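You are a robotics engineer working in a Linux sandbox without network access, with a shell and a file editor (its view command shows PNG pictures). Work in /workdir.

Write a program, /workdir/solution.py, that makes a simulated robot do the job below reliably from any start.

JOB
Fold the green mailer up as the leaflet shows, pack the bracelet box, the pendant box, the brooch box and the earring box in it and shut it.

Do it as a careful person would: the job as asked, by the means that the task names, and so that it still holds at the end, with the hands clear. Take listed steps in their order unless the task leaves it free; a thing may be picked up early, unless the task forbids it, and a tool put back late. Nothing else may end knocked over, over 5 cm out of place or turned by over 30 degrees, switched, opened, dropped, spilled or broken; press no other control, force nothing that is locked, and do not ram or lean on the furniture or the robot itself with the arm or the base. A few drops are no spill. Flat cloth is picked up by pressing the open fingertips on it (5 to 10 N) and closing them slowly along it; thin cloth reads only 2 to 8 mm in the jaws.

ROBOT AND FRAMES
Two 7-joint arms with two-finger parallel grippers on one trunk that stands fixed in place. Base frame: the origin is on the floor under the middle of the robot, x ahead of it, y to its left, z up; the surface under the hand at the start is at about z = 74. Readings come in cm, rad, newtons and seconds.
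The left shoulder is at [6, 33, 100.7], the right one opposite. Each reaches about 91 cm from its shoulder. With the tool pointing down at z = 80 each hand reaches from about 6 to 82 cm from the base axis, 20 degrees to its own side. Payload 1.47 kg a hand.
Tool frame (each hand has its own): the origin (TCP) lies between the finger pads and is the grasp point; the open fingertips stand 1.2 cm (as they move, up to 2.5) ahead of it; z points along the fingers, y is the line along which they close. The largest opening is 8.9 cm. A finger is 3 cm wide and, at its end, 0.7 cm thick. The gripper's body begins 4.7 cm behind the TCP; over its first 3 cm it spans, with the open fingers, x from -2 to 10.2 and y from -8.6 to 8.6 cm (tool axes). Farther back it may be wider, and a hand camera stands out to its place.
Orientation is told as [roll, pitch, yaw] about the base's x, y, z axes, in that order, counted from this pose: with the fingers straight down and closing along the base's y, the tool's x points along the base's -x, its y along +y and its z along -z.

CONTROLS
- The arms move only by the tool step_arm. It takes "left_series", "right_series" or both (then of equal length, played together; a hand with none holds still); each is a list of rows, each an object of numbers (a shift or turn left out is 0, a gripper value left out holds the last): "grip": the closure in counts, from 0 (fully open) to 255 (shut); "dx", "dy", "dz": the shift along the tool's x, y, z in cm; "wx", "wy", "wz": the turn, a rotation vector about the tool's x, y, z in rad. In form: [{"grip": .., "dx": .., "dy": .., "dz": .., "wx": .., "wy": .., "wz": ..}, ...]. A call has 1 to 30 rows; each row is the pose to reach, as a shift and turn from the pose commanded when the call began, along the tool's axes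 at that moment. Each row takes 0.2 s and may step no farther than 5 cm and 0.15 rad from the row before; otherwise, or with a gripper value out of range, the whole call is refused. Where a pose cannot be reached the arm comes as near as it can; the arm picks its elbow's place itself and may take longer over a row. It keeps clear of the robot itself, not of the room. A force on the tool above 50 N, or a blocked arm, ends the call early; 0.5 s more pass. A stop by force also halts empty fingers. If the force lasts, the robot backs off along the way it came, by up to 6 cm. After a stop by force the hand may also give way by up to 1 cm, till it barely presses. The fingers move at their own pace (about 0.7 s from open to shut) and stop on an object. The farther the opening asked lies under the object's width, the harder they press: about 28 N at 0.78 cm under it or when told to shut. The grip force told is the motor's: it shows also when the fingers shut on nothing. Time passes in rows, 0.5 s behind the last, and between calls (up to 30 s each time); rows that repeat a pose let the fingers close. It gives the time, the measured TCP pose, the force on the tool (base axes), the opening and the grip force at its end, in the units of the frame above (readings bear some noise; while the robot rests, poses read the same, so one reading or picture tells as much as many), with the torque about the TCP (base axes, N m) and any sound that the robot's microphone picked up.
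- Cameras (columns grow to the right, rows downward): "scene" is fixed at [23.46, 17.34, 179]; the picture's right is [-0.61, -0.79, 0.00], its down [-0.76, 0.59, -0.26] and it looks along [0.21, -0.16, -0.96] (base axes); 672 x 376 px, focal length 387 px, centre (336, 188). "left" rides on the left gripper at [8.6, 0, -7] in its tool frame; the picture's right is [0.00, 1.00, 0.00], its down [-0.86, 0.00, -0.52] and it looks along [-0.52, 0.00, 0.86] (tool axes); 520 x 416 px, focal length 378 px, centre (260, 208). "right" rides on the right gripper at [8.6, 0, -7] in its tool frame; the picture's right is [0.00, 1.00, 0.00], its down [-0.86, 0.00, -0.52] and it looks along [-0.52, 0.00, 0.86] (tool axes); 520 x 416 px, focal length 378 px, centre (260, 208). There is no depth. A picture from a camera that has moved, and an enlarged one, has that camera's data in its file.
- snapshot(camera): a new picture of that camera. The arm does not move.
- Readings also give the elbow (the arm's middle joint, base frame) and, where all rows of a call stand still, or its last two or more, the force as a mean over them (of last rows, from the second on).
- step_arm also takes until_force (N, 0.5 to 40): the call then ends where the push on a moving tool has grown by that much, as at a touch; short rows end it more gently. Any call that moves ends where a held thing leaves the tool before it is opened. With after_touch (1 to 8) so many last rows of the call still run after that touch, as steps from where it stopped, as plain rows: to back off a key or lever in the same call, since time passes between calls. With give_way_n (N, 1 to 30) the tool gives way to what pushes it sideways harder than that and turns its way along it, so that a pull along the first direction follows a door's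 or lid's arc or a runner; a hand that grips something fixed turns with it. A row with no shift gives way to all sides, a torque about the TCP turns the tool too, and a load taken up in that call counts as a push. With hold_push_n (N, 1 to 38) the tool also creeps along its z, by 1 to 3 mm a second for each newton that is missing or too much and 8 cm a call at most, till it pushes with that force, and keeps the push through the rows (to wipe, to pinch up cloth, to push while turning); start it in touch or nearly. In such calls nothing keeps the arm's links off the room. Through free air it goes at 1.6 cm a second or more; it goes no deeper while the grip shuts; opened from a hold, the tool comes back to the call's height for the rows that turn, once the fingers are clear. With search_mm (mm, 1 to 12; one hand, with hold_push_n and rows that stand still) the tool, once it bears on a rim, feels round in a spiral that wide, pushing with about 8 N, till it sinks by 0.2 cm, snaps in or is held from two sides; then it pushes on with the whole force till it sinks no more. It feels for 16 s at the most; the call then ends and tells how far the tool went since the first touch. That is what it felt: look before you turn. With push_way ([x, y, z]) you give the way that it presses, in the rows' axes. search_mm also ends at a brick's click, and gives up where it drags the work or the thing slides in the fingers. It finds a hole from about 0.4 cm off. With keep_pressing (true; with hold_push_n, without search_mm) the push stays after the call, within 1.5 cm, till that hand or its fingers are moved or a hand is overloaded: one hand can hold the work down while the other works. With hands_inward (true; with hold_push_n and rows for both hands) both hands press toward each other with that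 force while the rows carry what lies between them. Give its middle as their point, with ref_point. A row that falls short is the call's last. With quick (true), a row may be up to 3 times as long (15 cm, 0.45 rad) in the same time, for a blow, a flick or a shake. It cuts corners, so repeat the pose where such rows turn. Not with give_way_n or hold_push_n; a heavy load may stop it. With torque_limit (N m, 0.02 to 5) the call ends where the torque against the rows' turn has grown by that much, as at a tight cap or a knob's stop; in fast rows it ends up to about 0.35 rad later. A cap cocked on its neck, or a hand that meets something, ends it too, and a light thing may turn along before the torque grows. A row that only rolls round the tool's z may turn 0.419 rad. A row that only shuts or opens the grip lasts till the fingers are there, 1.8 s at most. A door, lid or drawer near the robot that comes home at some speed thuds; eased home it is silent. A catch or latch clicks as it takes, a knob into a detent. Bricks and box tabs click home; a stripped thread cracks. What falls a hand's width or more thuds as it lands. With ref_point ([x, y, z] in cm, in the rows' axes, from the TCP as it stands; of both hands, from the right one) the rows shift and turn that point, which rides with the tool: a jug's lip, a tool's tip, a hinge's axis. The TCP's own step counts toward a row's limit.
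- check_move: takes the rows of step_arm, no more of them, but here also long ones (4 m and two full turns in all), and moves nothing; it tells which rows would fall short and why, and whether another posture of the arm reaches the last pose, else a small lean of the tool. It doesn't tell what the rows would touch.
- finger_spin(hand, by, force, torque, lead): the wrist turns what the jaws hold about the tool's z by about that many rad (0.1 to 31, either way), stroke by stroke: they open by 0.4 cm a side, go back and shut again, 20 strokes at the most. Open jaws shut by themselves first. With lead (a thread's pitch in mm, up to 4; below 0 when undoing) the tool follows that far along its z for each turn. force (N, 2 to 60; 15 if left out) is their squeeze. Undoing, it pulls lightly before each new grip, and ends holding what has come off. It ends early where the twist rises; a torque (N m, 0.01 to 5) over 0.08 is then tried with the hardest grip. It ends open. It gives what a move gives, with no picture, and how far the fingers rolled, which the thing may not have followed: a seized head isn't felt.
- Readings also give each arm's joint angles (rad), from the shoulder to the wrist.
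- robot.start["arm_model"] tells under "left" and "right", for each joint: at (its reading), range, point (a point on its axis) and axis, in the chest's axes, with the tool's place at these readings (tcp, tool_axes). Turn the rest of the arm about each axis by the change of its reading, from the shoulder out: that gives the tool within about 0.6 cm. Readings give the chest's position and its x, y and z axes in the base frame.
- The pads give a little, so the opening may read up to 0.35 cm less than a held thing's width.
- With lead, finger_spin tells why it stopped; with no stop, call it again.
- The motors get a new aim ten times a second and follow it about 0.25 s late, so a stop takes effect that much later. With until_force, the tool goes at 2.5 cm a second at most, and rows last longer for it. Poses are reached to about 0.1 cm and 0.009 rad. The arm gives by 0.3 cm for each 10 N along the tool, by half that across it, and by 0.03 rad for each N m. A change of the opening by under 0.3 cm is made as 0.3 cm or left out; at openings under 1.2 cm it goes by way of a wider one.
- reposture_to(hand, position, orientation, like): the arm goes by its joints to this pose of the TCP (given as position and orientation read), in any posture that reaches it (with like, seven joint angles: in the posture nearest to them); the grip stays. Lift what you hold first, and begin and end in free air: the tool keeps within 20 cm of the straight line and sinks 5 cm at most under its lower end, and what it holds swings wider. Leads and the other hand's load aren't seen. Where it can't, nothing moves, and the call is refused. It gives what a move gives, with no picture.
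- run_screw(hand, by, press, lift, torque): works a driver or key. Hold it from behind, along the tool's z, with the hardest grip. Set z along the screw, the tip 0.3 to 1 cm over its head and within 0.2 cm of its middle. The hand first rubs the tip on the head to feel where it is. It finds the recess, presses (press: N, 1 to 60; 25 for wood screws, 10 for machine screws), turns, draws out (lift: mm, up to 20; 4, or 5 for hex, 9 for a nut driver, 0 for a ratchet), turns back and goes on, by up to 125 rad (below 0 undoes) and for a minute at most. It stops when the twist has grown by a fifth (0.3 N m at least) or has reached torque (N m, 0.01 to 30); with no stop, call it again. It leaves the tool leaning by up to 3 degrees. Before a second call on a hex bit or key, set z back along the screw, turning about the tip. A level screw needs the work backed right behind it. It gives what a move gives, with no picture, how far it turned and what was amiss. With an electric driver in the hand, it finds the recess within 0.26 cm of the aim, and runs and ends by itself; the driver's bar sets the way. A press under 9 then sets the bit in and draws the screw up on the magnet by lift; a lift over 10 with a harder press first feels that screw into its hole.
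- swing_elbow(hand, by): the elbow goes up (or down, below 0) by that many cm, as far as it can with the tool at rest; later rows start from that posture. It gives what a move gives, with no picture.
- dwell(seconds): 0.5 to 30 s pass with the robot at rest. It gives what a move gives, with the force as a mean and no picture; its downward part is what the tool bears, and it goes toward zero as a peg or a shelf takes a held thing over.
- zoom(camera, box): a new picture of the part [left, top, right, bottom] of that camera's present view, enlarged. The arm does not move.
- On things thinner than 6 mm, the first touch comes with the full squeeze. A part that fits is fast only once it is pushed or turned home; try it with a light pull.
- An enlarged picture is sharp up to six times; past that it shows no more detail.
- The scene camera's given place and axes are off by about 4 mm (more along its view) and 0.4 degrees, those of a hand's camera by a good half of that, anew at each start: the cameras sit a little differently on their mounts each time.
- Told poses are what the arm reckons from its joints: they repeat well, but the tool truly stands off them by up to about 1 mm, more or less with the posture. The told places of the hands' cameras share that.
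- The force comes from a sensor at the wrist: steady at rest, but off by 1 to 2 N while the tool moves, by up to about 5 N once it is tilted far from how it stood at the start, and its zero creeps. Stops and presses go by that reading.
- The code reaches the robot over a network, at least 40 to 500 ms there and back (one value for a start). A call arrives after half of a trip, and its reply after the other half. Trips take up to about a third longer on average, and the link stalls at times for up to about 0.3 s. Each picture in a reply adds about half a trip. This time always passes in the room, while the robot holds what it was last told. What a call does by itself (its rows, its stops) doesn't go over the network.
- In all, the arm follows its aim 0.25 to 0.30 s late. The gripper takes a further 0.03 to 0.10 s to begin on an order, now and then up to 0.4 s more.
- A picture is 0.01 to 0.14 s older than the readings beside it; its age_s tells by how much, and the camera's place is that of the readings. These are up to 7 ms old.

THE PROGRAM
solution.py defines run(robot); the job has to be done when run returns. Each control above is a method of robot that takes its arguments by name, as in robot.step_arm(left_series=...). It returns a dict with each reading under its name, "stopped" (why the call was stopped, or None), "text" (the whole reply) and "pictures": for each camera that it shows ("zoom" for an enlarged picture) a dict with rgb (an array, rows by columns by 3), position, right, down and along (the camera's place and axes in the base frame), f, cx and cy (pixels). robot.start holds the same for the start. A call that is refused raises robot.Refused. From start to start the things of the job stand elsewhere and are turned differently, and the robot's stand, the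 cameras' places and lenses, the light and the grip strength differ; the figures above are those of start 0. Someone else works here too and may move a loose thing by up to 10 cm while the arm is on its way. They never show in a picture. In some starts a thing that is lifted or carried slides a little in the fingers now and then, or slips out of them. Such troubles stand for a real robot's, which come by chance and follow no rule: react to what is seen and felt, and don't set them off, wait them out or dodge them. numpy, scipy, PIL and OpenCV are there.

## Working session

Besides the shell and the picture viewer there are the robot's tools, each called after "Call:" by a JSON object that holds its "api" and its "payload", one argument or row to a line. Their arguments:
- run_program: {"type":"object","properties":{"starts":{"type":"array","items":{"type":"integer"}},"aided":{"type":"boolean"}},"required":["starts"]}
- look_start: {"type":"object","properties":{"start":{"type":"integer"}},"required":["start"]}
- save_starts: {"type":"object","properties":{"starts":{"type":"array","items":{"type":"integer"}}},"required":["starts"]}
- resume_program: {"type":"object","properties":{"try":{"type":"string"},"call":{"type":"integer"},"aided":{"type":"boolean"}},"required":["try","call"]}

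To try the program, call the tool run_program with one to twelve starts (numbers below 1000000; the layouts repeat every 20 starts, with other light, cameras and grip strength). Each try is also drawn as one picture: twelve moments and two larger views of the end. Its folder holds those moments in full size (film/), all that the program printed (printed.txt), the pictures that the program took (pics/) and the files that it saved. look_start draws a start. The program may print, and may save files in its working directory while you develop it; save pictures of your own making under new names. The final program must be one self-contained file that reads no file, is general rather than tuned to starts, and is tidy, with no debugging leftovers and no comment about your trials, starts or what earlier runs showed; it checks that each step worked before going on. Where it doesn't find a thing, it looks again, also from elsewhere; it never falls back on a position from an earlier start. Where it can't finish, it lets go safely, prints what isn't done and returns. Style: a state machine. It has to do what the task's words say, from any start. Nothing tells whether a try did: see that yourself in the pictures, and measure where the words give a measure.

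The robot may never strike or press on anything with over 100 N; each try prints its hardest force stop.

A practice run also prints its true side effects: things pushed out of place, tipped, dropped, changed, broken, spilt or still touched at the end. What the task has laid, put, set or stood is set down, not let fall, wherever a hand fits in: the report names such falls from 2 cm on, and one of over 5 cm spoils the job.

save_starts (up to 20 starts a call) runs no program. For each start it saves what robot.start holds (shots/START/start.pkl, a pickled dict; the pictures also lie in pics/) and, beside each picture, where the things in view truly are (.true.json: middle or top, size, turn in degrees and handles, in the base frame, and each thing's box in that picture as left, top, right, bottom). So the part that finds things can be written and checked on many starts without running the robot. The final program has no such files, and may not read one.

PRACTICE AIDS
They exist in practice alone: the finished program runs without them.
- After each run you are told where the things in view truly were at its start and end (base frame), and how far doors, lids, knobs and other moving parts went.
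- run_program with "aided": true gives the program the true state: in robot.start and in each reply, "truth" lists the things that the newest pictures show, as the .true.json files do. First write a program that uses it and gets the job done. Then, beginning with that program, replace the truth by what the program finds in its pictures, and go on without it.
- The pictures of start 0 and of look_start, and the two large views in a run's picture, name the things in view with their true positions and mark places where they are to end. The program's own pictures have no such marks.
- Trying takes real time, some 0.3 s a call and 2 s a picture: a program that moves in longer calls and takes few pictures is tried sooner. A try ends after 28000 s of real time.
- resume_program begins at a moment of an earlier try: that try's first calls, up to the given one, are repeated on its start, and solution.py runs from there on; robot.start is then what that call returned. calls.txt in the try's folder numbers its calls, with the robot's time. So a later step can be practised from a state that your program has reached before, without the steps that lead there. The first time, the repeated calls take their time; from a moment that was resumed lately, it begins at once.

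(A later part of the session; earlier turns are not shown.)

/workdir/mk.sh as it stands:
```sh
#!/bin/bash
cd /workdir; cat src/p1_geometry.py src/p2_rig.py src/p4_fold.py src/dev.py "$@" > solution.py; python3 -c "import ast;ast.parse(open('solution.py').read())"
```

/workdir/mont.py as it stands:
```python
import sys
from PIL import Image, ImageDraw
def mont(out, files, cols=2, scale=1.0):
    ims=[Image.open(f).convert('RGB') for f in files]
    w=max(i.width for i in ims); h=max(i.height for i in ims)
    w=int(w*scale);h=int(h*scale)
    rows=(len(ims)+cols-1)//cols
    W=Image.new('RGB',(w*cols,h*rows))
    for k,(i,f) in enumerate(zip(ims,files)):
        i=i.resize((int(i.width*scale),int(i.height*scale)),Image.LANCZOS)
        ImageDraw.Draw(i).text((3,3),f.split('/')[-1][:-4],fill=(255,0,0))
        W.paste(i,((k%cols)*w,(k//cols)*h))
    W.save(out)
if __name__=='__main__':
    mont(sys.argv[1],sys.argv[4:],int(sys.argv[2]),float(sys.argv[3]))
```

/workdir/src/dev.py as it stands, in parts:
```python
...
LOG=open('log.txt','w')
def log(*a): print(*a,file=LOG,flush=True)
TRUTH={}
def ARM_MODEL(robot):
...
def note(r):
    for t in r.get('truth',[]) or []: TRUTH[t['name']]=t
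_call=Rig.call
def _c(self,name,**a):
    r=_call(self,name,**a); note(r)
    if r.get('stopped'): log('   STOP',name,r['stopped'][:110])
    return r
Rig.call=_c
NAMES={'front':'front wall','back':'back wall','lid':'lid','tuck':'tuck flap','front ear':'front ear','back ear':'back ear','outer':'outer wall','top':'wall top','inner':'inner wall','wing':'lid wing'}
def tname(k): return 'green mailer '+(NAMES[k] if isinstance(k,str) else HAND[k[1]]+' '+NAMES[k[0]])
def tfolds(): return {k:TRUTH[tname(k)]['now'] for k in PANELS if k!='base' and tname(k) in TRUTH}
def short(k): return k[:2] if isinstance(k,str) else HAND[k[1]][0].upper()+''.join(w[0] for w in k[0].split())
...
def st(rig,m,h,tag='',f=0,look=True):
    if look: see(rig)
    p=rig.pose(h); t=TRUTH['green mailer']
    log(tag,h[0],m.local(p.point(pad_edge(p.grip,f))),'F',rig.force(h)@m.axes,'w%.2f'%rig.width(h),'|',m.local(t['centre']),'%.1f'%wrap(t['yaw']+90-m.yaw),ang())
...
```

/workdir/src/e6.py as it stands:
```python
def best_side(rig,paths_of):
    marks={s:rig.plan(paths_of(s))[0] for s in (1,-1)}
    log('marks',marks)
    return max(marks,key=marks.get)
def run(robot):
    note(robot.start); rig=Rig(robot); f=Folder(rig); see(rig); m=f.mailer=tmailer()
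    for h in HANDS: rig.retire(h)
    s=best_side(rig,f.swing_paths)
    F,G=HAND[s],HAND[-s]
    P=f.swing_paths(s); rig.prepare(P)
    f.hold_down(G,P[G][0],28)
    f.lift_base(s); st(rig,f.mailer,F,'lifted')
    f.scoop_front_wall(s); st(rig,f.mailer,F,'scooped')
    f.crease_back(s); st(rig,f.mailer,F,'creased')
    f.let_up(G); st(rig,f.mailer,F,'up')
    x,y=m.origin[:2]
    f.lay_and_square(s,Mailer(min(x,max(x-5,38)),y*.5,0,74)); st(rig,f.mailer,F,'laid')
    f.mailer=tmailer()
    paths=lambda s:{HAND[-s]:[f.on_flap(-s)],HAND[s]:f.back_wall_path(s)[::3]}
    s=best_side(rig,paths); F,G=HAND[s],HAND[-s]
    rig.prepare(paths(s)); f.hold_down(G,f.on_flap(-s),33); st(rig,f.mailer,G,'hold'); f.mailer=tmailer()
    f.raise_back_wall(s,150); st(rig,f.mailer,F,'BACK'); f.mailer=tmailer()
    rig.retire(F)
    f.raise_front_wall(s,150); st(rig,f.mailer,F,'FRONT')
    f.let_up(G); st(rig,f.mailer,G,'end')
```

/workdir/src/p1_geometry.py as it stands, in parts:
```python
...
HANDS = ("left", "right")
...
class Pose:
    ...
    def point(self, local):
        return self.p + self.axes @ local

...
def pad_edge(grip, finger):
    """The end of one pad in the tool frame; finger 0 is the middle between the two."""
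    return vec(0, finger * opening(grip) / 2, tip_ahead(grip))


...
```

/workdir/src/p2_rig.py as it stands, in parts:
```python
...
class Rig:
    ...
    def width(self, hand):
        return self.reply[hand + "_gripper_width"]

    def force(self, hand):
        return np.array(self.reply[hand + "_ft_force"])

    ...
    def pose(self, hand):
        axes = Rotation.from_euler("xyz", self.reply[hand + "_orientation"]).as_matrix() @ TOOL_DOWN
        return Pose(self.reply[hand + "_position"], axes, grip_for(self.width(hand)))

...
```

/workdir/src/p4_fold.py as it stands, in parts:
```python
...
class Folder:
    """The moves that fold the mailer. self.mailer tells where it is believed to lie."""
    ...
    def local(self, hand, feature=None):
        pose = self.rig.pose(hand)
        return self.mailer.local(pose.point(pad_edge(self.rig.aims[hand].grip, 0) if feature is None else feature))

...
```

Call:
{"api": "run_program", "payload": {
  "starts": [0,13],
  "aided": true
}}

```text
start 0: the program crashed; ended at 90 s after 46 calls; force stops 1, the hardest at 60 N; side effects: mailer left inner is still touched; picture: runs/024_start0/film.png
truly, at the start (base frame, cm): green mailer middle [35.7, 1.6, 74.1], turned -126.0 degrees; bracelet box middle [36.1, 38.7, 74.8], turned -138.0 degrees; green mailer inside top [36.1, 1.3, 74.3], turned -126.0 degrees; pendant box middle [59.0, -26.3, 74.8], turned 133.0 degrees; brooch box middle [29.7, -32.3, 74.8], turned -165.0 degrees; earring box middle [60.0, 17.8, 74.8], turned -160.0 degrees; green mailer right lid wing middle [43.3, -17.3, 74.1], turned to 0.0 degrees (shut 90.0, open 0.0); green mailer right back ear middle [35.6, -13.1, 74.1], turned to 0.0 degrees (shut 90.0, open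 0.0); green mailer lid middle [49.6, -8.4, 74.1], turned to -0.0 degrees (shut 90.0, open 0.0); green mailer back wall middle [42.7, -3.5, 74.1], turned to -0.0 degrees (shut 90.0, open 0.0); green mailer tuck flap middle [56.2, -13.1, 74.1], turned to -0.0 degrees (shut 90.0, open 0.0); green mailer right outer wall middle [28.3, -8.8, 74.1], turned to -0.0 degrees (shut 90.0, open 0.0); green mailer right wall top middle [26.4, -11.5, 74.1], turned to 0.0 degrees (shut 90.0, open 0.0); green mailer left front ear middle [35.9, 16.2, 74.1], turned to -0.0 degrees (shut 90.0, open 0.0); green mailer left inner wall middle [47.0, 17.3, 74.1], turned to 0.0 degrees (shut 90.0, open 0.0); green mailer right inner wall middle [24.5, -14.1, 74.1], turned to 0.0 degrees (shut 90.0, open 0.0)
truly, at the end (base frame, cm): green mailer middle [33.3, 0.4, 74.2], turned -123.0 degrees; bracelet box middle [36.1, 38.7, 74.8], turned -138.0 degrees; green mailer inside top [33.6, 0.2, 74.3], turned -123.0 degrees; pendant box middle [59.0, -26.3, 74.8], turned 133.0 degrees; brooch box middle [29.7, -32.3, 74.8], turned -165.0 degrees; earring box middle [60.0, 17.8, 74.8], turned -160.0 degrees; green mailer left inner wall middle [43.9, 16.6, 74.1], turned to 0.2 degrees (shut 90.0, open 0.0); green mailer left wall top middle [42.1, 13.9, 74.2], turned to -0.2 degrees (shut 90.0, open 0.0); green mailer tuck flap middle [54.3, -13.3, 74.2], turned to -0.0 degrees (shut 90.0, open 0.0); green mailer left outer wall middle [40.3, 11.1, 74.2], turned to 0.0 degrees (shut 90.0, open 0.0); green mailer left back ear middle [46.9, 5.8, 74.2], turned to 0.0 degrees (shut 90.0, open 0.0); green mailer left front ear middle [32.8, 15.1, 74.2], turned to 0.0 degrees (shut 90.0, open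 0.0); green mailer lid middle [47.6, -8.9, 74.2], turned to 0.0 degrees (shut 90.0, open 0.0); green mailer left lid wing middle [53.6, 0.1, 74.2], turned to 0.0 degrees (shut 90.0, open 0.0); green mailer right lid wing middle [41.7, -18.1, 74.2], turned to 0.0 degrees (shut 90.0, open 0.0); green mailer back wall middle [40.5, -4.3, 74.2], turned to 0.0 degrees (shut 90.0, open 0.0)
truly, parts that move: green mailer right lid wing turns from 90 (shut) to 0 (open) degrees: 0 at the start, 0 to 0 on the way, 0 at the end; green mailer right back ear turns from 90 (shut) to 0 (open) degrees: 0 at the start, 0 to 0 on the way, 0 at the end; green mailer lid turns from 90 (shut) to 0 (open) degrees: -0 at the start, -0 to -0 on the way, 0 at the end; green mailer back wall turns from 90 (shut) to 0 (open) degrees: -0 at the start, -0 to -0 on the way, 0 at the end; green mailer tuck flap turns from 90 (shut) to 0 (open) degrees: -0 at the start, -0 to -0 on the way, -0 at the end; green mailer right outer wall turns from 90 (shut) to 0 (open) degrees: -0 at the start, -0 to -0 on the way, 0 at the end; green mailer right wall top turns from 90 (shut) to 0 (open) degrees: 0 at the start, 0 to 0 on the way, 0 at the end; green mailer left front ear turns from 90 (shut) to 0 (open) degrees: -0 at the start, -0 to -0 on the way, 0 at the end
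Traceback (most recent call last):
  File "solution.py", line 767, in run
    f.raise_back_wall(s,150); st(rig,f.mailer,F,'BACK'); f.mailer=tmailer()
    ~~~~~~~~~~~~~~~~~^^^^^^^
  File "solution.py", line 695, in raise_back_wall
    rig.go(hand, path[0], step=1.5); st(rig,self.mailer,hand,'hook')
    ~~~~~~^^^^^^^^^^^^^^^^^^^^^^^^^
  File "solution.py", line 480, in go
    return self.move({hand: list(poses)}, **options)
           ~~~~~~~~~^^^^^^^^^^^^^^^^^^^^^^^^^^^^^^^^
  File "solution.py", line 475, in move
    raise Trouble(self.reply["stopped"].split(";")[0])
<run_path>.Trouble: stopped in row 2 (right hand): the force on the tool passed its limit at 60 N (the readings are from after the stop)

start 13: the program crashed; ended at 71 s after 37 calls; force stops 0; side effects: none; picture: runs/024_start13/film.png
truly, at the start (base frame, cm): green mailer middle [43.3, -3.0, 74.1], turned -85.0 degrees; bracelet box middle [55.6, 29.5, 74.8], turned 41.0 degrees; green mailer inside top [43.7, -3.0, 74.3], turned -85.0 degrees; pendant box middle [77.2, -25.9, 74.8], turned 49.0 degrees; brooch box middle [50.8, -37.5, 74.8], turned -171.0 degrees; earring box middle [34.5, 28.8, 74.8], turned -2.0 degrees; green mailer left inner wall middle [41.5, 16.2, 74.1], turned to 0.0 degrees (shut 90.0, open 0.0); green mailer left wall top middle [41.8, 13.0, 74.1], turned to 0.0 degrees (shut 90.0, open 0.0); green mailer right wall top middle [44.8, -19.0, 74.1], turned to 0.0 degrees (shut 90.0, open 0.0); green mailer right outer wall middle [44.5, -15.7, 74.1], turned to -0.0 degrees (shut 90.0, open 0.0); green mailer right inner wall middle [45.1, -22.2, 74.1], turned to 0.0 degrees (shut 90.0, open 0.0); green mailer left back ear middle [50.6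, 9.7, 74.1], turned to 0.0 degrees (shut 90.0, open 0.0); green mailer right front ear middle [36.0, -15.7, 74.1], turned to -0.0 degrees (shut 90.0, open 0.0); green mailer left outer wall middle [42.1, 9.7, 74.1], turned to -0.0 degrees (shut 90.0, open 0.0); green mailer right back ear middle [52.9, -14.1, 74.1], turned to 0.0 degrees (shut 90.0, open 0.0); green mailer left lid wing middle [59.3, 9.4, 74.1], turned to 0.0 degrees (shut 90.0, open 0.0)
truly, at the end (base frame, cm): green mailer middle [42.6, -2.9, 74.2], turned -84.0 degrees; bracelet box middle [55.6, 29.5, 74.8], turned 41.0 degrees; green mailer inside top [43.0, -2.8, 74.3], turned -84.0 degrees; pendant box middle [77.2, -25.9, 74.8], turned 49.0 degrees; brooch box middle [50.8, -37.5, 74.8], turned -171.0 degrees; earring box middle [34.5, 28.8, 74.8], turned -2.0 degrees; green mailer right inner wall middle [44.5, -22.1, 74.2], turned to -0.0 degrees (shut 90.0, open 0.0); green mailer right wall top middle [44.1, -18.9, 74.2], turned to -0.0 degrees (shut 90.0, open 0.0); green mailer left inner wall middle [40.7, 16.3, 74.2], turned to -0.0 degrees (shut 90.0, open 0.0); green mailer right front ear middle [35.3, -15.6, 74.2], turned to 0.0 degrees (shut 90.0, open 0.0); green mailer right outer wall middle [43.8, -15.6, 74.2], turned to 0.0 degrees (shut 90.0, open 0.0); green mailer left wall top middle [41.1, 13.1, 74.2], turned to -0.0 degrees (shut 90.0, open 0.0); ring box lid middle [41.5, -49.5, 74.8], turned -97.0 degrees; green mailer left outer wall middle [41.4, 9.9, 74.2], turned to 0.0 degrees (shut 90.0, open 0.0); green mailer right back ear middle [52.2, -14.0, 74.2], turned to 0.0 degrees (shut 90.0, open 0.0); green mailer left front ear middle [33.0, 8.2, 74.2], turned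 to 0.0 degrees (shut 90.0, open 0.0)
truly, parts that move: green mailer left inner wall turns from 90 (shut) to 0 (open) degrees: 0 at the start, 0 to 0 on the way, -0 at the end; green mailer left wall top turns from 90 (shut) to 0 (open) degrees: 0 at the start, 0 to 0 on the way, -0 at the end; green mailer right wall top turns from 90 (shut) to 0 (open) degrees: 0 at the start, 0 to 0 on the way, -0 at the end; green mailer right outer wall turns from 90 (shut) to 0 (open) degrees: -0 at the start, -0 to -0 on the way, 0 at the end; green mailer right inner wall turns from 90 (shut) to 0 (open) degrees: 0 at the start, 0 to 0 on the way, -0 at the end; green mailer left back ear turns from 90 (shut) to 0 (open) degrees: 0 at the start, 0 to 0 on the way, 0 at the end; green mailer right front ear turns from 90 (shut) to 0 (open) degrees: -0 at the start, -0 to -0 on the way, 0 at the end; green mailer left outer wall turns from 90 (shut) to 0 (open) degrees: -0 at the start, -0 to -0 on the way, 0 at the end
Traceback (most recent call last):
  File "solution.py", line 766, in run
    rig.prepare(paths(s)); f.hold_down(G,f.on_flap(-s),33); st(rig,f.mailer,G,'hold'); f.mailer=tmailer()
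    ~~~~~~~~~~~^^^^^^^^^^
  File "solution.py", line 540, in prepare
    raise Trouble("the arms cannot reach the work")
<run_path>.Trouble: the arms cannot reach the work
```

```bash
cd /workdir; cat runs/024_start0/log.txt; echo; cat runs/024_start13/log.txt; cat runs/024_start0/calls.txt | cut -c1-130 | head -50
```

```text
marks {1: np.float64(0.5602269391540611), -1: np.float64(1.1861779245147628)}
  plan ['left', 'right'] 1.19
lifted r [-2.92 -4.65 29.8 ] F [ 0.14 -0.02  0.1 ] w8.89 | [-3.43  0.04  0.2 ] 0.0 
scooped r [ 1.26 -3.43 10.38] F [-0.26  0.18  0.1 ] w8.89 | [-3.43  0.04  0.2 ] 0.0 
creased r [-3.18 -3.51  8.89] F [ 0.04 -0.22  0.3 ] w0.00 | [-3.37 -0.04  0.2 ] 0.0 
up r [-3.13 -3.49  8.91] F [0.24 0.18 0.1 ] w0.00 | [-3.51 -0.02  0.2 ] 0.0 
laid r [  2.31 -30.77  26.96] F [ 0.1  0.  -0.1] w6.40 | [-2.4 -0.4  0.2] -33.0 
marks {1: -inf, -1: np.float64(1.1834389112485058)}
  plan ['left', 'right'] 1.18
hold l [ 0.13 18.79  0.18] F [-7.65 -1.99 31.4 ] w8.89 | [0.  0.  0.2] 0.0 
   STOP step_arm stopped in row 2 (right hand): the force on the tool passed its limit at 60 N (the readings are from after the

marks {1: np.float64(1.1459597342386951), -1: np.float64(1.1412494993028237)}
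  plan ['right', 'left'] 1.15
lifted l [-3.49  7.96 30.16] F [-0.09  0.11 -0.2 ] w8.90 | [-2.65 -0.01  0.2 ] 1.0 
scooped l [ 2.47  3.54 10.16] F [ 0.41  0.06 -0.8 ] w8.90 | [-2.55 -0.02  0.2 ] 1.0 
creased l [-2.07  3.57  8.77] F [ 0.23  0.28 -0.8 ] w0.00 | [-2.55 -0.02  0.2 ] 1.0 
up l [-1.96  3.59  8.73] F [ 0.42  0.16 -0.3 ] w0.00 | [-2.75 -0.    0.2 ] 0.0 
laid l [-0.3  31.44 26.97] F [0.  0.1 0.1] w6.40 | [ 4.3 -1.4  0.2] 6.0 
marks {1: -inf, -1: -inf}
  plan ['right', 'left'] -inf
1 0.1 s snapshot
2 1.6 s step_arm
3 3.4 s step_arm
4 6.9 s reposture_to
5 9.7 s reposture_to
6 13.1 s step_arm
7 14.3 s step_arm
8 16.5 s step_arm
9 19.7 s step_arm
10 20.9 s step_arm
11 22.1 s step_arm
12 24.7 s step_arm
13 27.7 s step_arm
14 30.7 s step_arm
15 31.9 s step_arm
16 31.9 s snapshot
17 34.1 s step_arm
18 35.5 s step_arm
19 38.5 s step_arm
20 41.7 s step_arm
21 44.9 s step_arm
22 45.7 s step_arm
23 45.7 s snapshot
24 47.8 s step_arm
25 49.8 s step_arm
26 50.8 s step_arm
27 50.8 s snapshot
28 52.0 s step_arm
29 56.6 s step_arm
30 56.6 s snapshot
31 59.1 s step_arm
32 62.9 s step_arm
33 63.9 s step_arm
34 65.5 s step_arm
35 67.1 s step_arm
36 71.5 s step_arm
37 71.5 s snapshot
38 75.2 s reposture_to
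39 77.4 s reposture_to
40 80.0 s step_arm
41 81.2 s step_arm
42 84.0 s step_arm
43 84.0 s snapshot
44 87.4 s step_arm
45 88.6 s step_arm
46 89.7 s step_arm
```

View /workdir/runs/024_start0/film.png

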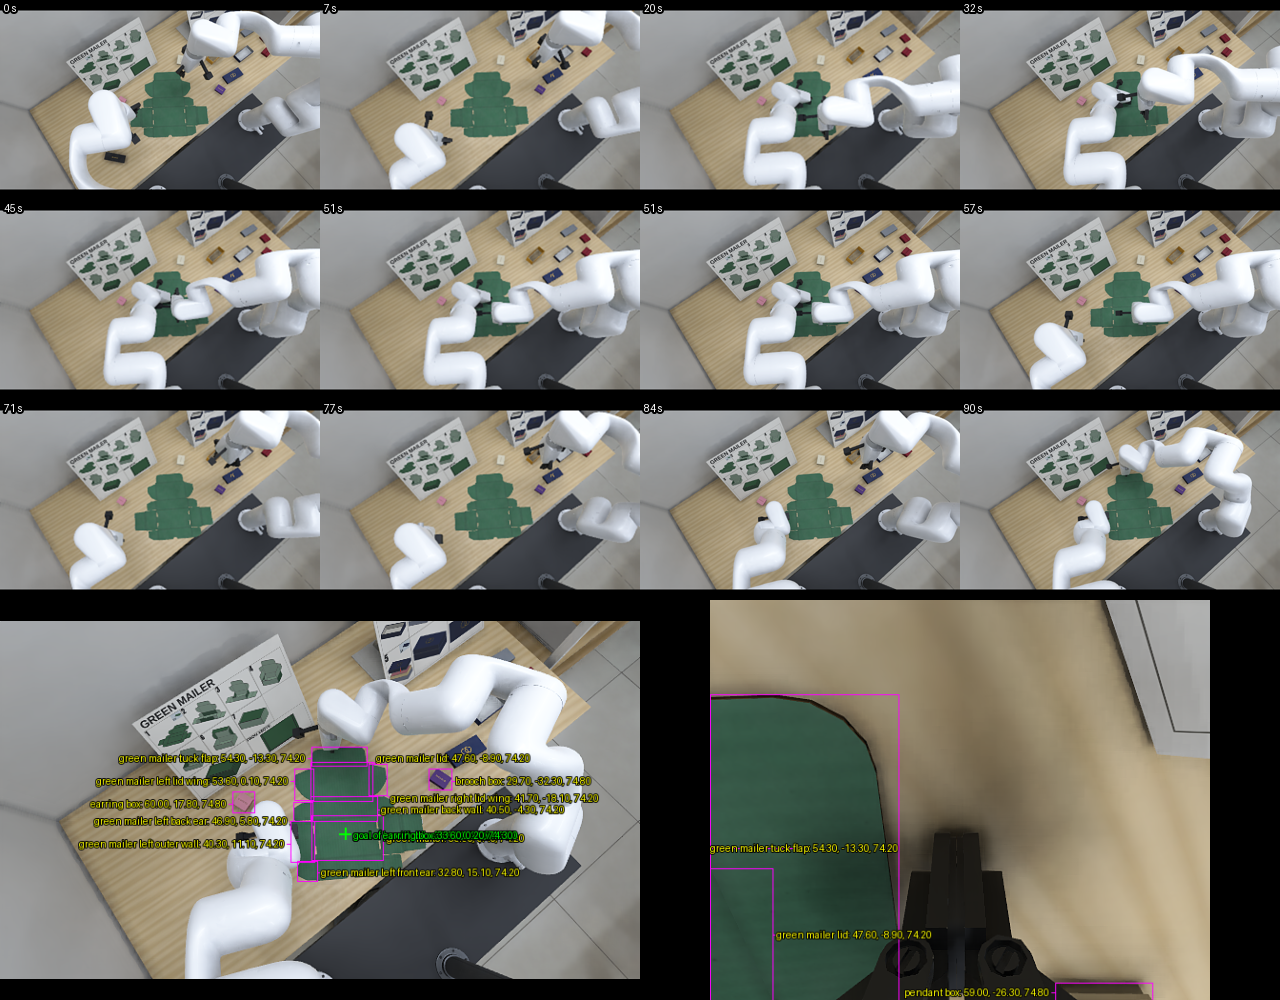

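```bash
cd /workdir; cat src/e3.py; ls runs/024_start0 runs/024_start0/pics; cat runs/017_start18/log.txt
```

```text
def run(robot):
    note(robot.start); rig=Rig(robot); m=tmailer(); m=m.folded(dict.fromkeys(PANELS,0.))
    mid=m.world((-11,0,0))
    s=1 if mid[1]<0 else -1
    F,G=HAND[s],HAND[-s]; Y=3*s
    def arc(a,r,lean,grip,f=None,off=0):
        return m.pose((5.65-r*cos(a)+off*sin(a),Y,r*sin(a)+off*cos(a)),rot_y(-lean)@rot_z(90*s),grip,f)
    hold=m.pose((8.7,0,.75),rot_y(12)@rot_z(180),OPEN)
    E=pad_edge(0,s)
    log('pad side',m.local(arc(0,17.5,3.5,0,E).point(pad_edge(0,-s))))
    rig.ready(G,[hold.moved(UP*10),hold],74); rig.ready(F,[arc(0,17.5,3.5,0,E).moved(UP*10),arc(0,17.5,3.5,0,E),arc(25,17,3.5,0,E),arc(25,17,35,0,E),arc(50,14,40,255),arc(75,14,15,255)],74)
    log(rig.joints(F),rig.joints(G))
    rig.move({G:[hold.moved(UP*10),hold],F:[arc(0,17.7,3.5,0,E).moved(UP*12),arc(0,17.7,3.5,0,E).moved(UP*.8)]})
    log(rig.joints(F),rig.joints(G))
    rig.push(G,28,-UP,keep_pressing=True); st(rig,m,G,'hold')
    rig.go(F,arc(0,17.5,3.5,0,E,-.05),step=.3); st(rig,m,F,'down',s)
    rig.push(F,7,m.axes[:,0]); st(rig,m,F,'push',s)
    for k in range(3):
        q=m.local(rig.pose(F).point(E)); a=math.degrees(math.atan2(q[2],5.65-q[0])); r=math.hypot(q[2],5.65-q[0])
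        rig.push(F,6,m.axes@vec(cos(a+6),0,-sin(a+6)),[arc(a+j,r,3.5,0,E) for j in np.arange(1,14,1.5)]); st(rig,m,F,'lift',s)
    rig.sync(F); rig.shift(F,-m.axes[:,0]*5); rig.sync(F); st(rig,m,F,'off',s); st(rig,m,G,'hold')
    a=tfolds()['back']
    if a<2: return
    rig.go(F,arc(20,21,35,0,E),arc(0,19,35,0,E,.4),arc(0,16,35,0,E,.4)); st(rig,m,F,'under',s)
    rig.go(F,*[arc(a,15.5,35,0,E) for a in (10,20,30)],step=1.5); st(rig,m,F,'30',s)
    rig.go(F,*[arc(a,14.5,35,0,E) for a in (40,50,55)],step=1.5); st(rig,m,F,'55',s)
    rig.go(F,*[arc(55,14,35,g,pad_edge(g,s)) for g in (50,100,150,200,230,255,255)]); st(rig,m,F,'grasp',0)
    log(rig.reply[F+'_grip_force'],rig.joints(F))
    for a in (65,75,68,61,54):
        rig.go(F,arc(a,14,90-a,255,off=.15),turn=.05); st(rig,m,F,a,0)
    rig.sync(G); rig.shift(G,UP*3); rig.sync(G); rig.go(G,rig.aims[G].moved(UP*10+m.axes[:,1]*-s*5),rig.aside(G,hold.axes,0,74)); st(rig,m,F,'free')
    # lower the base: the wall keeps its slope
    def wall(a,b,lift=0):
        h=vec(5.65-11.3*cos(b),Y,.15+11.3*sin(b)+lift)
        return m.pose(h+2.7*vec(-cos(a),0,sin(a)),rot_y(a-90)@rot_z(90*s),255)
    for b in (40,25,10,0):
        rig.go(F,wall(55,b),step=1); st(rig,m,F,'b%d'%b)
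    for a in (70,90,100,106,100,95,90):
        rig.go(F,wall(a,0),turn=.07); st(rig,m,F,'a%d'%a); log('    tq',np.array(rig.reply[F+'_torque'])@m.axes)
    rig.grip(F,170); st(rig,m,F,'open')
    for k in range(2): robot.dwell(seconds=20); st(rig,m,F,'wait')
runs/024_start0:
calls.txt
film
film.png
log.txt
pics
printed.txt
solution.py

runs/024_start0/pics:
000_left.json
000_left.png
000_right.json
000_right.png
000_scene.json
000_scene.png
001_scene.json
001_scene.png
020_scene.json
020_scene.png
029_scene.json
029_scene.png
034_scene.json
034_scene.png
038_scene.json
038_scene.png
047_scene.json
047_scene.png
055_scene.json
055_scene.png
pad side [-2.97 -3.    0.54]
[ 0.83 -0.81 -0.65  2.45 -0.48  1.35 -1.14] [ 0.23 -0.64 -0.2   2.42 -0.1   1.55  0.09]
[ 1.24  0.26 -0.33  2.45  0.09  0.42 -0.73] [0.49 0.63 0.09 1.78 0.08 0.92 0.51]
hold l [ 8.88 -0.22  0.53] F [-10.2   5.1  28.4] w8.91 | [ 0.2 -0.2  0.2] 0.0 
down r [-11.84  -3.03   0.03] F [ 0.3 -1.4  3. ] w8.87 | [ 0.2 -0.2  0.2] 0.0 
push r [-11.15  -3.06   0.01] F [-6.5 -1.2  4.2] w8.91 | [ 0.4 -0.2  0.2] 0.0 
lift r [-10.64  -3.09   3.52] F [-4.7 -1.1 -0.1] w8.87 | [ 0.6 -0.2  1.2] 0.0 fr=3.8 ba=10.3
lift r [-9.43 -3.08  7.12] F [-5.9 -2.   0.8] w8.87 | [ 0.9 -0.2  2.3] 0.0 fr=6.4 ba=21.7
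lift r [-7.42 -2.93 10.47] F [-5.1 -1.5  1.8] w8.87 | [ 1.5 -0.2  3.4] 0.0 fr=6.5 ba=34.3
off r [-12.06  -2.85  10.44] F [-0.2 -0.3  0.1] w8.87 | [ 0.5 -0.2  0.8] 0.0 ba=6.2
hold l [ 9.15 -0.27  0.52] F [-5.6  3.3 27.1] w8.91 | [ 0.5 -0.2  0.8] 0.0 ba=6.2
under r [-10.35  -2.98   0.4 ] F [-0.7 -0.1  0.4] w8.87 | [ 0.5 -0.2  0.8] 0.0 ba=6.3
30 r [-7.76 -2.99  7.73] F [-1.7 -0.3 -0.5] w8.87 | [ 1.2 -0.2  3. ] 0.0 fr=3.2 ba=29.8
55 r [-2.68 -3.04 11.81] F [-1.6  0.  -0.4] w8.87 | [ 2.7 -0.2  4.7] 0.0 fr=4.7 ba=52.0
grasp r [-2.4  -3.02 11.49] F [-1.5 -0.7  0.2] w0.29 | [ 2.7 -0.2  4.7] 0.0 fr=2.3 ba=52.2
24.4 [ 1.07 -0.06 -0.13  2.51 -1.07  0.56  0.26]
65 r [-0.21 -3.01 12.86] F [-3.4 -1.8  1.9] w0.29 | [ 3.6 -0.2  5.2] 0.0 fr=2.1 ba=62.7
75 r [ 1.69 -3.   13.59] F [-3.7 -2.6  4.1] w0.29 | [ 4.3 -0.2  5.5] 0.0 fr=1.9 ba=71.3
68 r [ 0.1  -2.99 12.99] F [-2.4 -1.1  2.9] w0.32 | [ 3.7 -0.2  5.3] 0.0 fr=1.6 ba=64.2
61 r [-1.42 -2.99 12.16] F [-2.3 -0.3  2.4] w0.32 | [ 3.1 -0.2  5. ] 0.0 ba=57.3
54 r [-2.88 -3.01 11.14] F [-2.3 -0.7  2.3] w0.32 | [ 2.5 -0.2  4.5] 0.0 fr=1.8 ba=50.0
free r [-2.75 -3.   11.06] F [-0.1  0.1  0. ] w0.29 | [ 2.8 -0.2  4.6] 0.0 fr=3.5 ba=46.7
b40 r [-4.81 -2.98  9.35] F [ 0.6 -0.2  1.9] w0.29 | [ 1.5 -0.2  3.7] 0.0 fr=14.1 ba=37.3
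b25 r [-6.3  -3.02  6.75] F [ 0.  -0.5  2.6] w0.29 | [ 0.7 -0.2  2.3] 0.0 fr=29.3 ba=28.8
b10 r [-7.12 -2.96  3.93] F [ 1.  -0.2  2.4] w0.29 | [ 0.3 -0.2  0.9] 0.0 fr=44.0 ba=28.7
b0 r [-7.16 -2.91  2.33] F [-2.  -2.  12.1] w0.29 | [ 0.3 -0.2  0.1] 0.0 fr=51.1 ba=28.5
a70 r [-6.54 -2.87  2.72] F [-2.  -1.6 11.6] w0.29 | [ 0.3 -0.1  0.1] 0.0 fr=66.8 ba=28.5
    tq [-0.3  -0.42 -0.22]
a90 r [-5.51 -2.76  2.94] F [-1.5 -2.6 12.4] w0.29 | [ 0.3 -0.1  0.1] 0.0 fr=87.3 ba=28.4
    tq [ 0.1  -0.19  0.08]
a100 r [-5.07 -2.78  2.95] F [-1.7 -1.5 12.4] w0.29 | [ 0.3 -0.1  0.1] 0.0 fr=97.5 ba=28.3
    tq [ 0.   -0.02  0.05]
a106 r [-4.76 -2.79  2.87] F [-1.3 -0.9 11.4] w0.29 | [ 0.2 -0.1  0.1] 0.0 fr=103.7 ba=28.3
    tq [ 0.08 -0.02  0.  ]
a100 r [-5.05 -2.79  2.94] F [-1.1  0.7 10.6] w0.29 | [ 0.2 -0.1  0.1] 0.0 fr=98.0 ba=28.3
    tq [-0.1  -0.02  0.05]
a95 r [-5.28 -2.79  2.96] F [-1.1 -0.5 12.2] w0.29 | [ 0.2 -0.1  0.1] 0.0 fr=92.9 ba=28.3
    tq [-0.02 -0.08  0.03]
a90 r [-5.52 -2.78  2.94] F [-1.7 -0.7 12.2] w0.29 | [ 0.3 -0.1  0.1] 0.0 fr=87.9 ba=28.3
    tq [ 0.1  -0.05  0.02]
open r [-5.58 -2.78  2.93] F [-0.2 -0.1  0.5] w3.00 | [ 1.7 -0.1  0.6] 0.0 fr=52.9 ba=28.1
wait r [-5.58 -2.78  2.93] F [-0.2 -0.1  0.5] w3.00 | [ 1.7 -0.1  0.6] 0.0 fr=52.9 ba=28.1
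wait r [-5.58 -2.78  2.93] F [-0.2 -0.1  0.5] w3.00 | [ 1.7 -0.1  0.6] 0.0 fr=52.9 ba=28.1
```

```bash
cd /workdir; ls runs/024_start0/film; cat runs/024_start0/printed.txt | head; python3 mont.py v/a.png 2 1 runs/024_start0/film/*0[23]*.png runs/024_start0/pics/020_scene.png runs/024_start13/pics/020_scene.png
```

```text
00_0s.png
01_7s.png
02_20s.png
03_32s.png
04_45s.png
05_51s.png
06_51s.png
07_57s.png
08_71s.png
09_77s.png
10_84s.png
11_90s.png
Traceback (most recent call last):
  File "solution.py", line 767, in run
    f.raise_back_wall(s,150); st(rig,f.mailer,F,'BACK'); f.mailer=tmailer()
    ~~~~~~~~~~~~~~~~~^^^^^^^
  File "solution.py", line 695, in raise_back_wall
    rig.go(hand, path[0], step=1.5); st(rig,self.mailer,hand,'hook')
```

View /workdir/v/a.png

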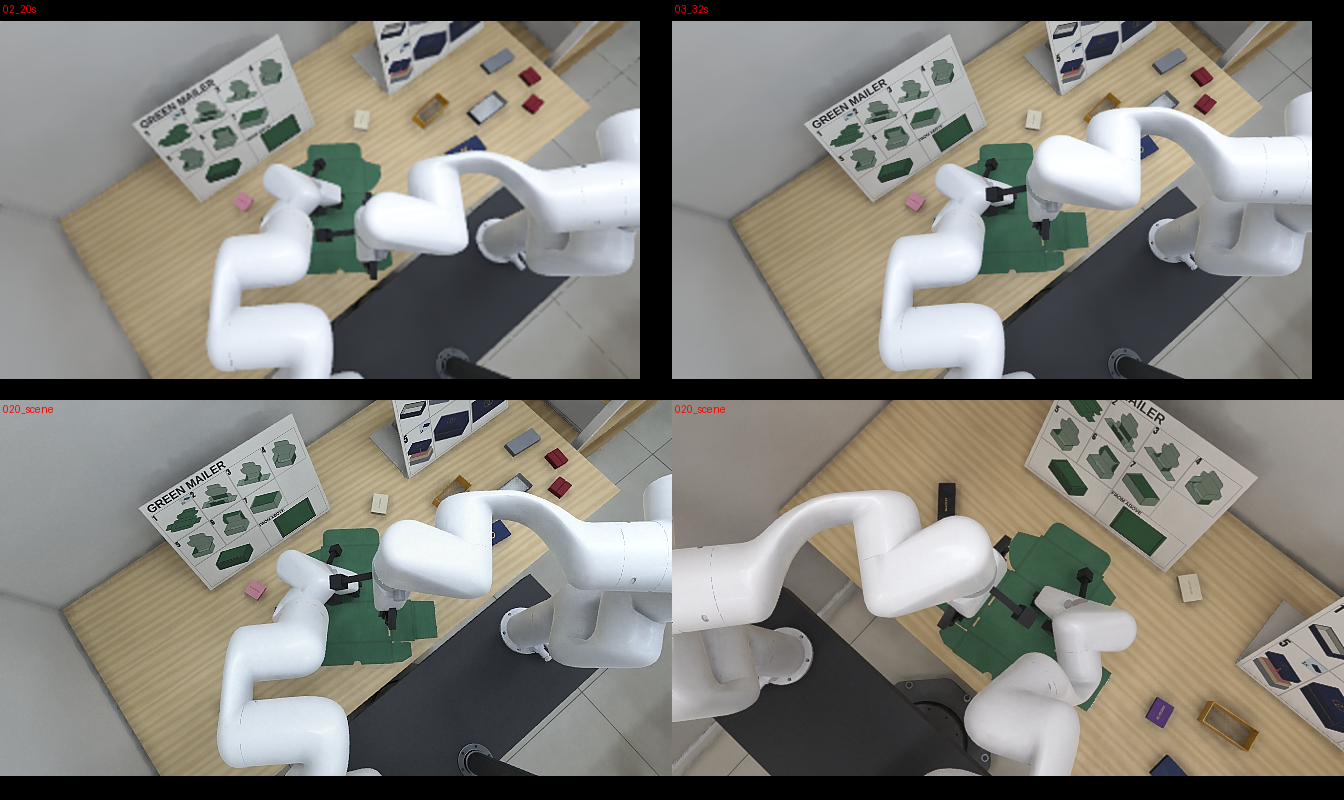

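```bash
cd /workdir; python3 - <<'E'
s=open('src/dev.py').read()
s=s.replace('''    r=_call(self,name,**a); note(r)
''','''    r=_call(self,name,**a); note(r)
    if TRACE:
        m=TRACE[0].mailer
        for h in HANDS:
            if m is not None and (h+'_series' in a or a.get('hand')==h):
                p=self.pose(h); print('     ',name,h[0],len(a.get(h+'_series',[])),m.local(p.point(pad_edge(p.grip,0))),'F',self.force(h)@m.axes,'w%.2f'%self.width(h),{k:np.round(v,2) for k,v in a.items() if k in('hold_push_n','until_force','push_way')},file=TR,flush=True)
''')
s=s.replace("TRUTH={}","TRUTH={}; TRACE=[]; TR=open('trace.txt','w')")
s=s.replace("def log(*a): print(*a,file=LOG,flush=True)","def log(*a): print(*a,file=LOG,flush=True); print(*a,file=TR,flush=True)")
open('src/dev.py','w').write(s)
s=open('src/e6.py').read()
s=s.replace("f=Folder(rig);","f=Folder(rig); TRACE.append(f);")
s=s.replace("st(rig,f.mailer,F,'lifted')\n","st(rig,f.mailer,F,'lifted')\n    if tfolds()['back']<2: return\n")
open('src/e6.py','w').write(s)
E
./mk.sh src/e6.py
```

```text
(no output)
```

Call:
{"api": "run_program", "payload": {
  "starts": [13],
  "aided": true
}}

```text
start 13: the program ran to its end; ended at 32 s after 16 calls; force stops 0; side effects: mailer back is still touched; picture: runs/025_start13/film.png
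truly, at the start (base frame, cm): green mailer middle [43.3, -3.0, 74.1], turned -85.0 degrees; bracelet box middle [55.6, 29.5, 74.8], turned 41.0 degrees; green mailer inside top [43.7, -3.0, 74.3], turned -85.0 degrees; pendant box middle [77.2, -25.9, 74.8], turned 49.0 degrees; brooch box middle [50.8, -37.5, 74.8], turned -171.0 degrees; earring box middle [34.5, 28.8, 74.8], turned -2.0 degrees; green mailer left inner wall middle [41.5, 16.2, 74.1], turned to 0.0 degrees (shut 90.0, open 0.0); green mailer left wall top middle [41.8, 13.0, 74.1], turned to 0.0 degrees (shut 90.0, open 0.0); green mailer right wall top middle [44.8, -19.0, 74.1], turned to 0.0 degrees (shut 90.0, open 0.0); green mailer right outer wall middle [44.5, -15.7, 74.1], turned to -0.0 degrees (shut 90.0, open 0.0); green mailer right inner wall middle [45.1, -22.2, 74.1], turned to 0.0 degrees (shut 90.0, open 0.0); green mailer left back ear middle [50.6, 9.7, 74.1], turned to 0.0 degrees (shut 90.0, open 0.0); green mailer right front ear middle [36.0, -15.7, 74.1], turned to -0.0 degrees (shut 90.0, open 0.0); green mailer left outer wall middle [42.1, 9.7, 74.1], turned to -0.0 degrees (shut 90.0, open 0.0); green mailer right back ear middle [52.9, -14.1, 74.1], turned to 0.0 degrees (shut 90.0, open 0.0); green mailer left lid wing middle [59.3, 9.4, 74.1], turned to 0.0 degrees (shut 90.0, open 0.0)
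truly, at the end (base frame, cm): green mailer middle [43.5, -2.9, 74.2], turned -84.0 degrees; bracelet box middle [55.6, 29.5, 74.8], turned 41.0 degrees; green mailer inside top [43.9, -2.9, 74.3], turned -84.0 degrees; pendant box middle [77.2, -25.9, 74.8], turned 49.0 degrees; brooch box middle [50.8, -37.5, 74.8], turned -171.0 degrees; green mailer back wall middle [52.1, -2.1, 74.1], turned to 0.0 degrees (shut 90.0, open 0.0); green mailer lid middle [60.5, -1.3, 74.1], turned to 0.0 degrees (shut 90.0, open 0.0); green mailer left back ear middle [50.8, 9.8, 74.2], turned to 0.0 degrees (shut 90.0, open 0.0); green mailer right lid wing middle [61.6, -12.1, 74.2], turned to 0.0 degrees (shut 90.0, open 0.0); green mailer left lid wing middle [59.5, 9.6, 74.2], turned to 0.0 degrees (shut 90.0, open 0.0); green mailer left outer wall middle [42.3, 9.8, 74.2], turned to 0.0 degrees (shut 90.0, open 0.0); green mailer tuck flap middle [68.5, -0.5, 74.2], turned to -0.0 degrees (shut 90.0, open 0.0); green mailer front wall middle [35.0, -3.7, 74.2], turned to -0.0 degrees (shut 90.0, open 0.0); green mailer left wall top middle [41.9, 13.1, 74.2], turned to -0.0 degrees (shut 90.0, open 0.0); green mailer right inner wall middle [45.4, -22.1, 74.2], turned to -0.0 degrees (shut 90.0, open 0.0); green mailer left front ear middle [33.9, 8.2, 74.2], turned to -0.0 degrees (shut 90.0, open 0.0)
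truly, parts that move: green mailer left inner wall turns from 90 (shut) to 0 (open) degrees: 0 at the start, 0 to 0 on the way, 0 at the end; green mailer left wall top turns from 90 (shut) to 0 (open) degrees: 0 at the start, 0 to 0 on the way, -0 at the end; green mailer right wall top turns from 90 (shut) to 0 (open) degrees: 0 at the start, 0 to 0 on the way, -0 at the end; green mailer right outer wall turns from 90 (shut) to 0 (open) degrees: -0 at the start, -0 to -0 on the way, 0 at the end; green mailer right inner wall turns from 90 (shut) to 0 (open) degrees: 0 at the start, 0 to 0 on the way, -0 at the end; green mailer left back ear turns from 90 (shut) to 0 (open) degrees: 0 at the start, 0 to 0 on the way, 0 at the end; green mailer right front ear turns from 90 (shut) to 0 (open) degrees: -0 at the start, -0 to -0 on the way, -0 at the end; green mailer left outer wall turns from 90 (shut) to 0 (open) degrees: -0 at the start, -0 to -0 on the way, 0 at the end
```

```bash
cd /workdir; d=$(ls -d runs/*|tail -1); cat $d/trace.txt
```

```text
      step_arm l 4 [-2.47 33.38 27.81] F [-0.04 -0.5   0.2 ] w8.90 {}
      step_arm r 4 [ -7.65 -26.47  27.72] F [-0.39  0.13 -0.1 ] w8.90 {}
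marks {1: np.float64(1.1459597342386951), -1: np.float64(1.1412494993028237)}
  plan ['right', 'left'] 1.15
      reposture_to r 0 [ -7.65 -26.46  27.76] F [-0.21 -0.08 -0.2 ] w8.90 {}
      reposture_to l 0 [-2.39 33.33 27.8 ] F [ 0.   0.  -0.1] w8.90 {}
      step_arm r 13 [8.48 1.03 5.36] F [-0.28  0.23  0.3 ] w0.00 {}
      step_arm r 3 [8.54 1.07 1.35] F [-0.31 -0.07 -0.3 ] w0.00 {}
      step_arm r 8 [8.67 1.12 0.33] F [-11.03  -4.46  27.5 ] w0.00 {'hold_push_n': np.int64(28), 'push_way': array([0.  , 0.54, 0.84])}
      step_arm l 14 [-7.08  8.03 26.08] F [-0.38  0.23 -0.4 ] w8.90 {}
      step_arm l 3 [-7.12  7.93 22.13] F [-0.1   0.01  0.  ] w8.90 {}
      step_arm l 3 [-7.19  8.   21.32] F [ 0.   0.  -0.2] w8.90 {}
      step_arm l 10 [-4.4   7.96 21.26] F [-0.29  0.13 -0.3 ] w8.90 {'hold_push_n': np.int64(7), 'push_way': array([-0.  , -1.  ,  0.06])}
      step_arm l 12 [-3.47  7.96 26.47] F [-0.28  0.23 -0.5 ] w8.90 {'hold_push_n': np.int64(6), 'push_way': array([-0.  , -0.98,  0.22])}
      step_arm l 12 [ 1.58  7.93 30.15] F [-0.08  0.21 -0.2 ] w8.90 {'hold_push_n': np.int64(6), 'push_way': array([-0.  , -0.85,  0.52])}
      step_arm l 3 [-3.41  7.97 30.12] F [-0.06  0.41 -0.4 ] w8.90 {}
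lifted l [-3.41  7.97 30.12] F [-0.06  0.41 -0.4 ] w8.90 | [-2.47  0.08  0.2 ] 1.0 
```

```bash
cd /workdir; python3 - <<'E'
s=open('src/dev.py').read()
s=s.replace("    if TRACE:\n","    print(r['text'],file=TX,flush=True)\n    if TRACE:\n")
s=s.replace("TRACE=[];","TRACE=[]; TX=open('texts.txt','w');")
open('src/dev.py','w').write(s)
E
./mk.sh src/e6.py
```

```text
(no output)
```

Call:
{"api": "run_program", "payload": {
  "starts": [13],
  "aided": true
}}

```text
start 13: the program ran to its end; ended at 32 s after 16 calls; force stops 0; side effects: mailer back is still touched; picture: runs/026_start13/film.png
truly, at the start (base frame, cm): green mailer middle [43.3, -3.0, 74.1], turned -85.0 degrees; bracelet box middle [55.6, 29.5, 74.8], turned 41.0 degrees; green mailer inside top [43.7, -3.0, 74.3], turned -85.0 degrees; pendant box middle [77.2, -25.9, 74.8], turned 49.0 degrees; brooch box middle [50.8, -37.5, 74.8], turned -171.0 degrees; earring box middle [34.5, 28.8, 74.8], turned -2.0 degrees; green mailer left inner wall middle [41.5, 16.2, 74.1], turned to 0.0 degrees (shut 90.0, open 0.0); green mailer left wall top middle [41.8, 13.0, 74.1], turned to 0.0 degrees (shut 90.0, open 0.0); green mailer right wall top middle [44.8, -19.0, 74.1], turned to 0.0 degrees (shut 90.0, open 0.0); green mailer right outer wall middle [44.5, -15.7, 74.1], turned to -0.0 degrees (shut 90.0, open 0.0); green mailer right inner wall middle [45.1, -22.2, 74.1], turned to 0.0 degrees (shut 90.0, open 0.0); green mailer left back ear middle [50.6, 9.7, 74.1], turned to 0.0 degrees (shut 90.0, open 0.0); green mailer right front ear middle [36.0, -15.7, 74.1], turned to -0.0 degrees (shut 90.0, open 0.0); green mailer left outer wall middle [42.1,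 9.7, 74.1], turned to -0.0 degrees (shut 90.0, open 0.0); green mailer right back ear middle [52.9, -14.1, 74.1], turned to 0.0 degrees (shut 90.0, open 0.0); green mailer left lid wing middle [59.3, 9.4, 74.1], turned to 0.0 degrees (shut 90.0, open 0.0)
truly, at the end (base frame, cm): green mailer middle [43.5, -2.9, 74.2], turned -84.0 degrees; bracelet box middle [55.6, 29.5, 74.8], turned 41.0 degrees; green mailer inside top [43.9, -2.9, 74.3], turned -84.0 degrees; pendant box middle [77.2, -25.9, 74.8], turned 49.0 degrees; brooch box middle [50.8, -37.5, 74.8], turned -171.0 degrees; green mailer back wall middle [52.1, -2.1, 74.1], turned to 0.0 degrees (shut 90.0, open 0.0); green mailer lid middle [60.5, -1.3, 74.1], turned to 0.0 degrees (shut 90.0, open 0.0); green mailer left back ear middle [50.8, 9.8, 74.2], turned to 0.0 degrees (shut 90.0, open 0.0); green mailer right lid wing middle [61.6, -12.1, 74.2], turned to 0.0 degrees (shut 90.0, open 0.0); green mailer left lid wing middle [59.5, 9.5, 74.2], turned to 0.0 degrees (shut 90.0, open 0.0); green mailer left outer wall middle [42.3, 9.8, 74.2], turned to 0.0 degrees (shut 90.0, open 0.0); green mailer tuck flap middle [68.5, -0.5, 74.2], turned to -0.0 degrees (shut 90.0, open 0.0); green mailer front wall middle [35.0, -3.7, 74.2], turned to -0.0 degrees (shut 90.0, open 0.0); green mailer left wall top middle [41.9, 13.1, 74.2], turned to -0.0 degrees (shut 90.0, open 0.0); green mailer left front ear middle [33.9, 8.2, 74.2], turned to 0.0 degrees (shut 90.0, open 0.0); green mailer right inner wall middle [45.3, -22.1, 74.2], turned to -0.0 degrees (shut 90.0, open 0.0)
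truly, parts that move: green mailer left inner wall turns from 90 (shut) to 0 (open) degrees: 0 at the start, 0 to 0 on the way, 0 at the end; green mailer left wall top turns from 90 (shut) to 0 (open) degrees: 0 at the start, 0 to 0 on the way, -0 at the end; green mailer right wall top turns from 90 (shut) to 0 (open) degrees: 0 at the start, 0 to 0 on the way, -0 at the end; green mailer right outer wall turns from 90 (shut) to 0 (open) degrees: -0 at the start, -0 to -0 on the way, 0 at the end; green mailer right inner wall turns from 90 (shut) to 0 (open) degrees: 0 at the start, 0 to 0 on the way, -0 at the end; green mailer left back ear turns from 90 (shut) to 0 (open) degrees: 0 at the start, 0 to 0 on the way, 0 at the end; green mailer right front ear turns from 90 (shut) to 0 (open) degrees: -0 at the start, -0 to -0 on the way, -0 at the end; green mailer left outer wall turns from 90 (shut) to 0 (open) degrees: -0 at the start, -0 to -0 on the way, 0 at the end
```

```bash
cd /workdir; d=$(ls -d runs/*|tail -1); grep -v -E "^(left|right)_(pos|ori|ft|tor|grip|elbow)|^chest|^time" $d/texts.txt | cut -c1-400 | sed -n 18,50p
```

```text
left_joint angles: [0.344, -0.555, -0.197, 2.358, -0.108, 1.33, -1.281]
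right_mean force: [-7.55, -4.11, 19.27]
right_still pressing with: 28
right_joint angles: [1.131, 0.71, -0.791, 1.995, 1.443, 1.016, -0.67]
right joints allow a turn about the tool's z of: [3.665, -2.269]
left_joint angles: [0.539, -0.257, 0.223, 2.178, 0.023, 1.178, -0.74]
left hand out of reach, approached as far as the arm can: row 7 (row 7: the arm would meet the other arm; short by 0.8 cm and 0.0 rad)
right_still pressing with: 28
right_joint angles: [1.129, 0.71, -0.791, 1.993, 1.443, 1.016, -0.672]
left joints allow a turn about the tool's z of: [2.443, -4.712]
left_joint angles: [0.539, -0.232, 0.23, 2.269, 0.019, 1.063, -0.733]
right_still pressing with: 28
right_joint angles: [1.129, 0.71, -0.791, 1.993, 1.443, 1.016, -0.672]
left joints allow a turn about the tool's z of: [2.443, -4.538]
left_joint angles: [0.539, -0.223, 0.232, 2.283, 0.017, 1.038, -0.731]
right_still pressing with: 28
right_joint angles: [1.129, 0.71, -0.791, 1.993, 1.443, 1.016, -0.672]
left joints allow a turn about the tool's z of: [2.443, -3.84]
left_mean force: [0.01, 0.07, -0.18]
left_joint angles: [0.517, -0.157, 0.211, 2.224, -0.002, 1.035, -0.763]
right_mean force: [-10.22, -5.4, 28.37]
right_still pressing with: 28
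right_joint angles: [1.129, 0.71, -0.791, 1.993, 1.445, 1.016, -0.672]
left joints allow a turn about the tool's z of: [2.269, -3.84]
left_joint angles: [0.489, -0.106, 0.182, 2.021, -0.014, 1.185, -0.815]
right_still pressing with: 28
right_joint angles: [1.129, 0.71, -0.791, 1.993, 1.445, 1.016, -0.672]
left joints allow a turn about the tool's z of: [2.269, -3.84]
left_joint angles: [0.456, 0.016, 0.152, 1.782, -0.033, 1.304, -0.871]
right_still pressing with: 28
right_joint angles: [1.129, 0.71, -0.791, 1.993, 1.445, 1.016, -0.672]
left joints allow a turn about the tool's z of: [2.094, -3.84]
left_joint angles: [0.483, -0.115, 0.185, 1.925, -0.012, 1.288, -0.819]
```

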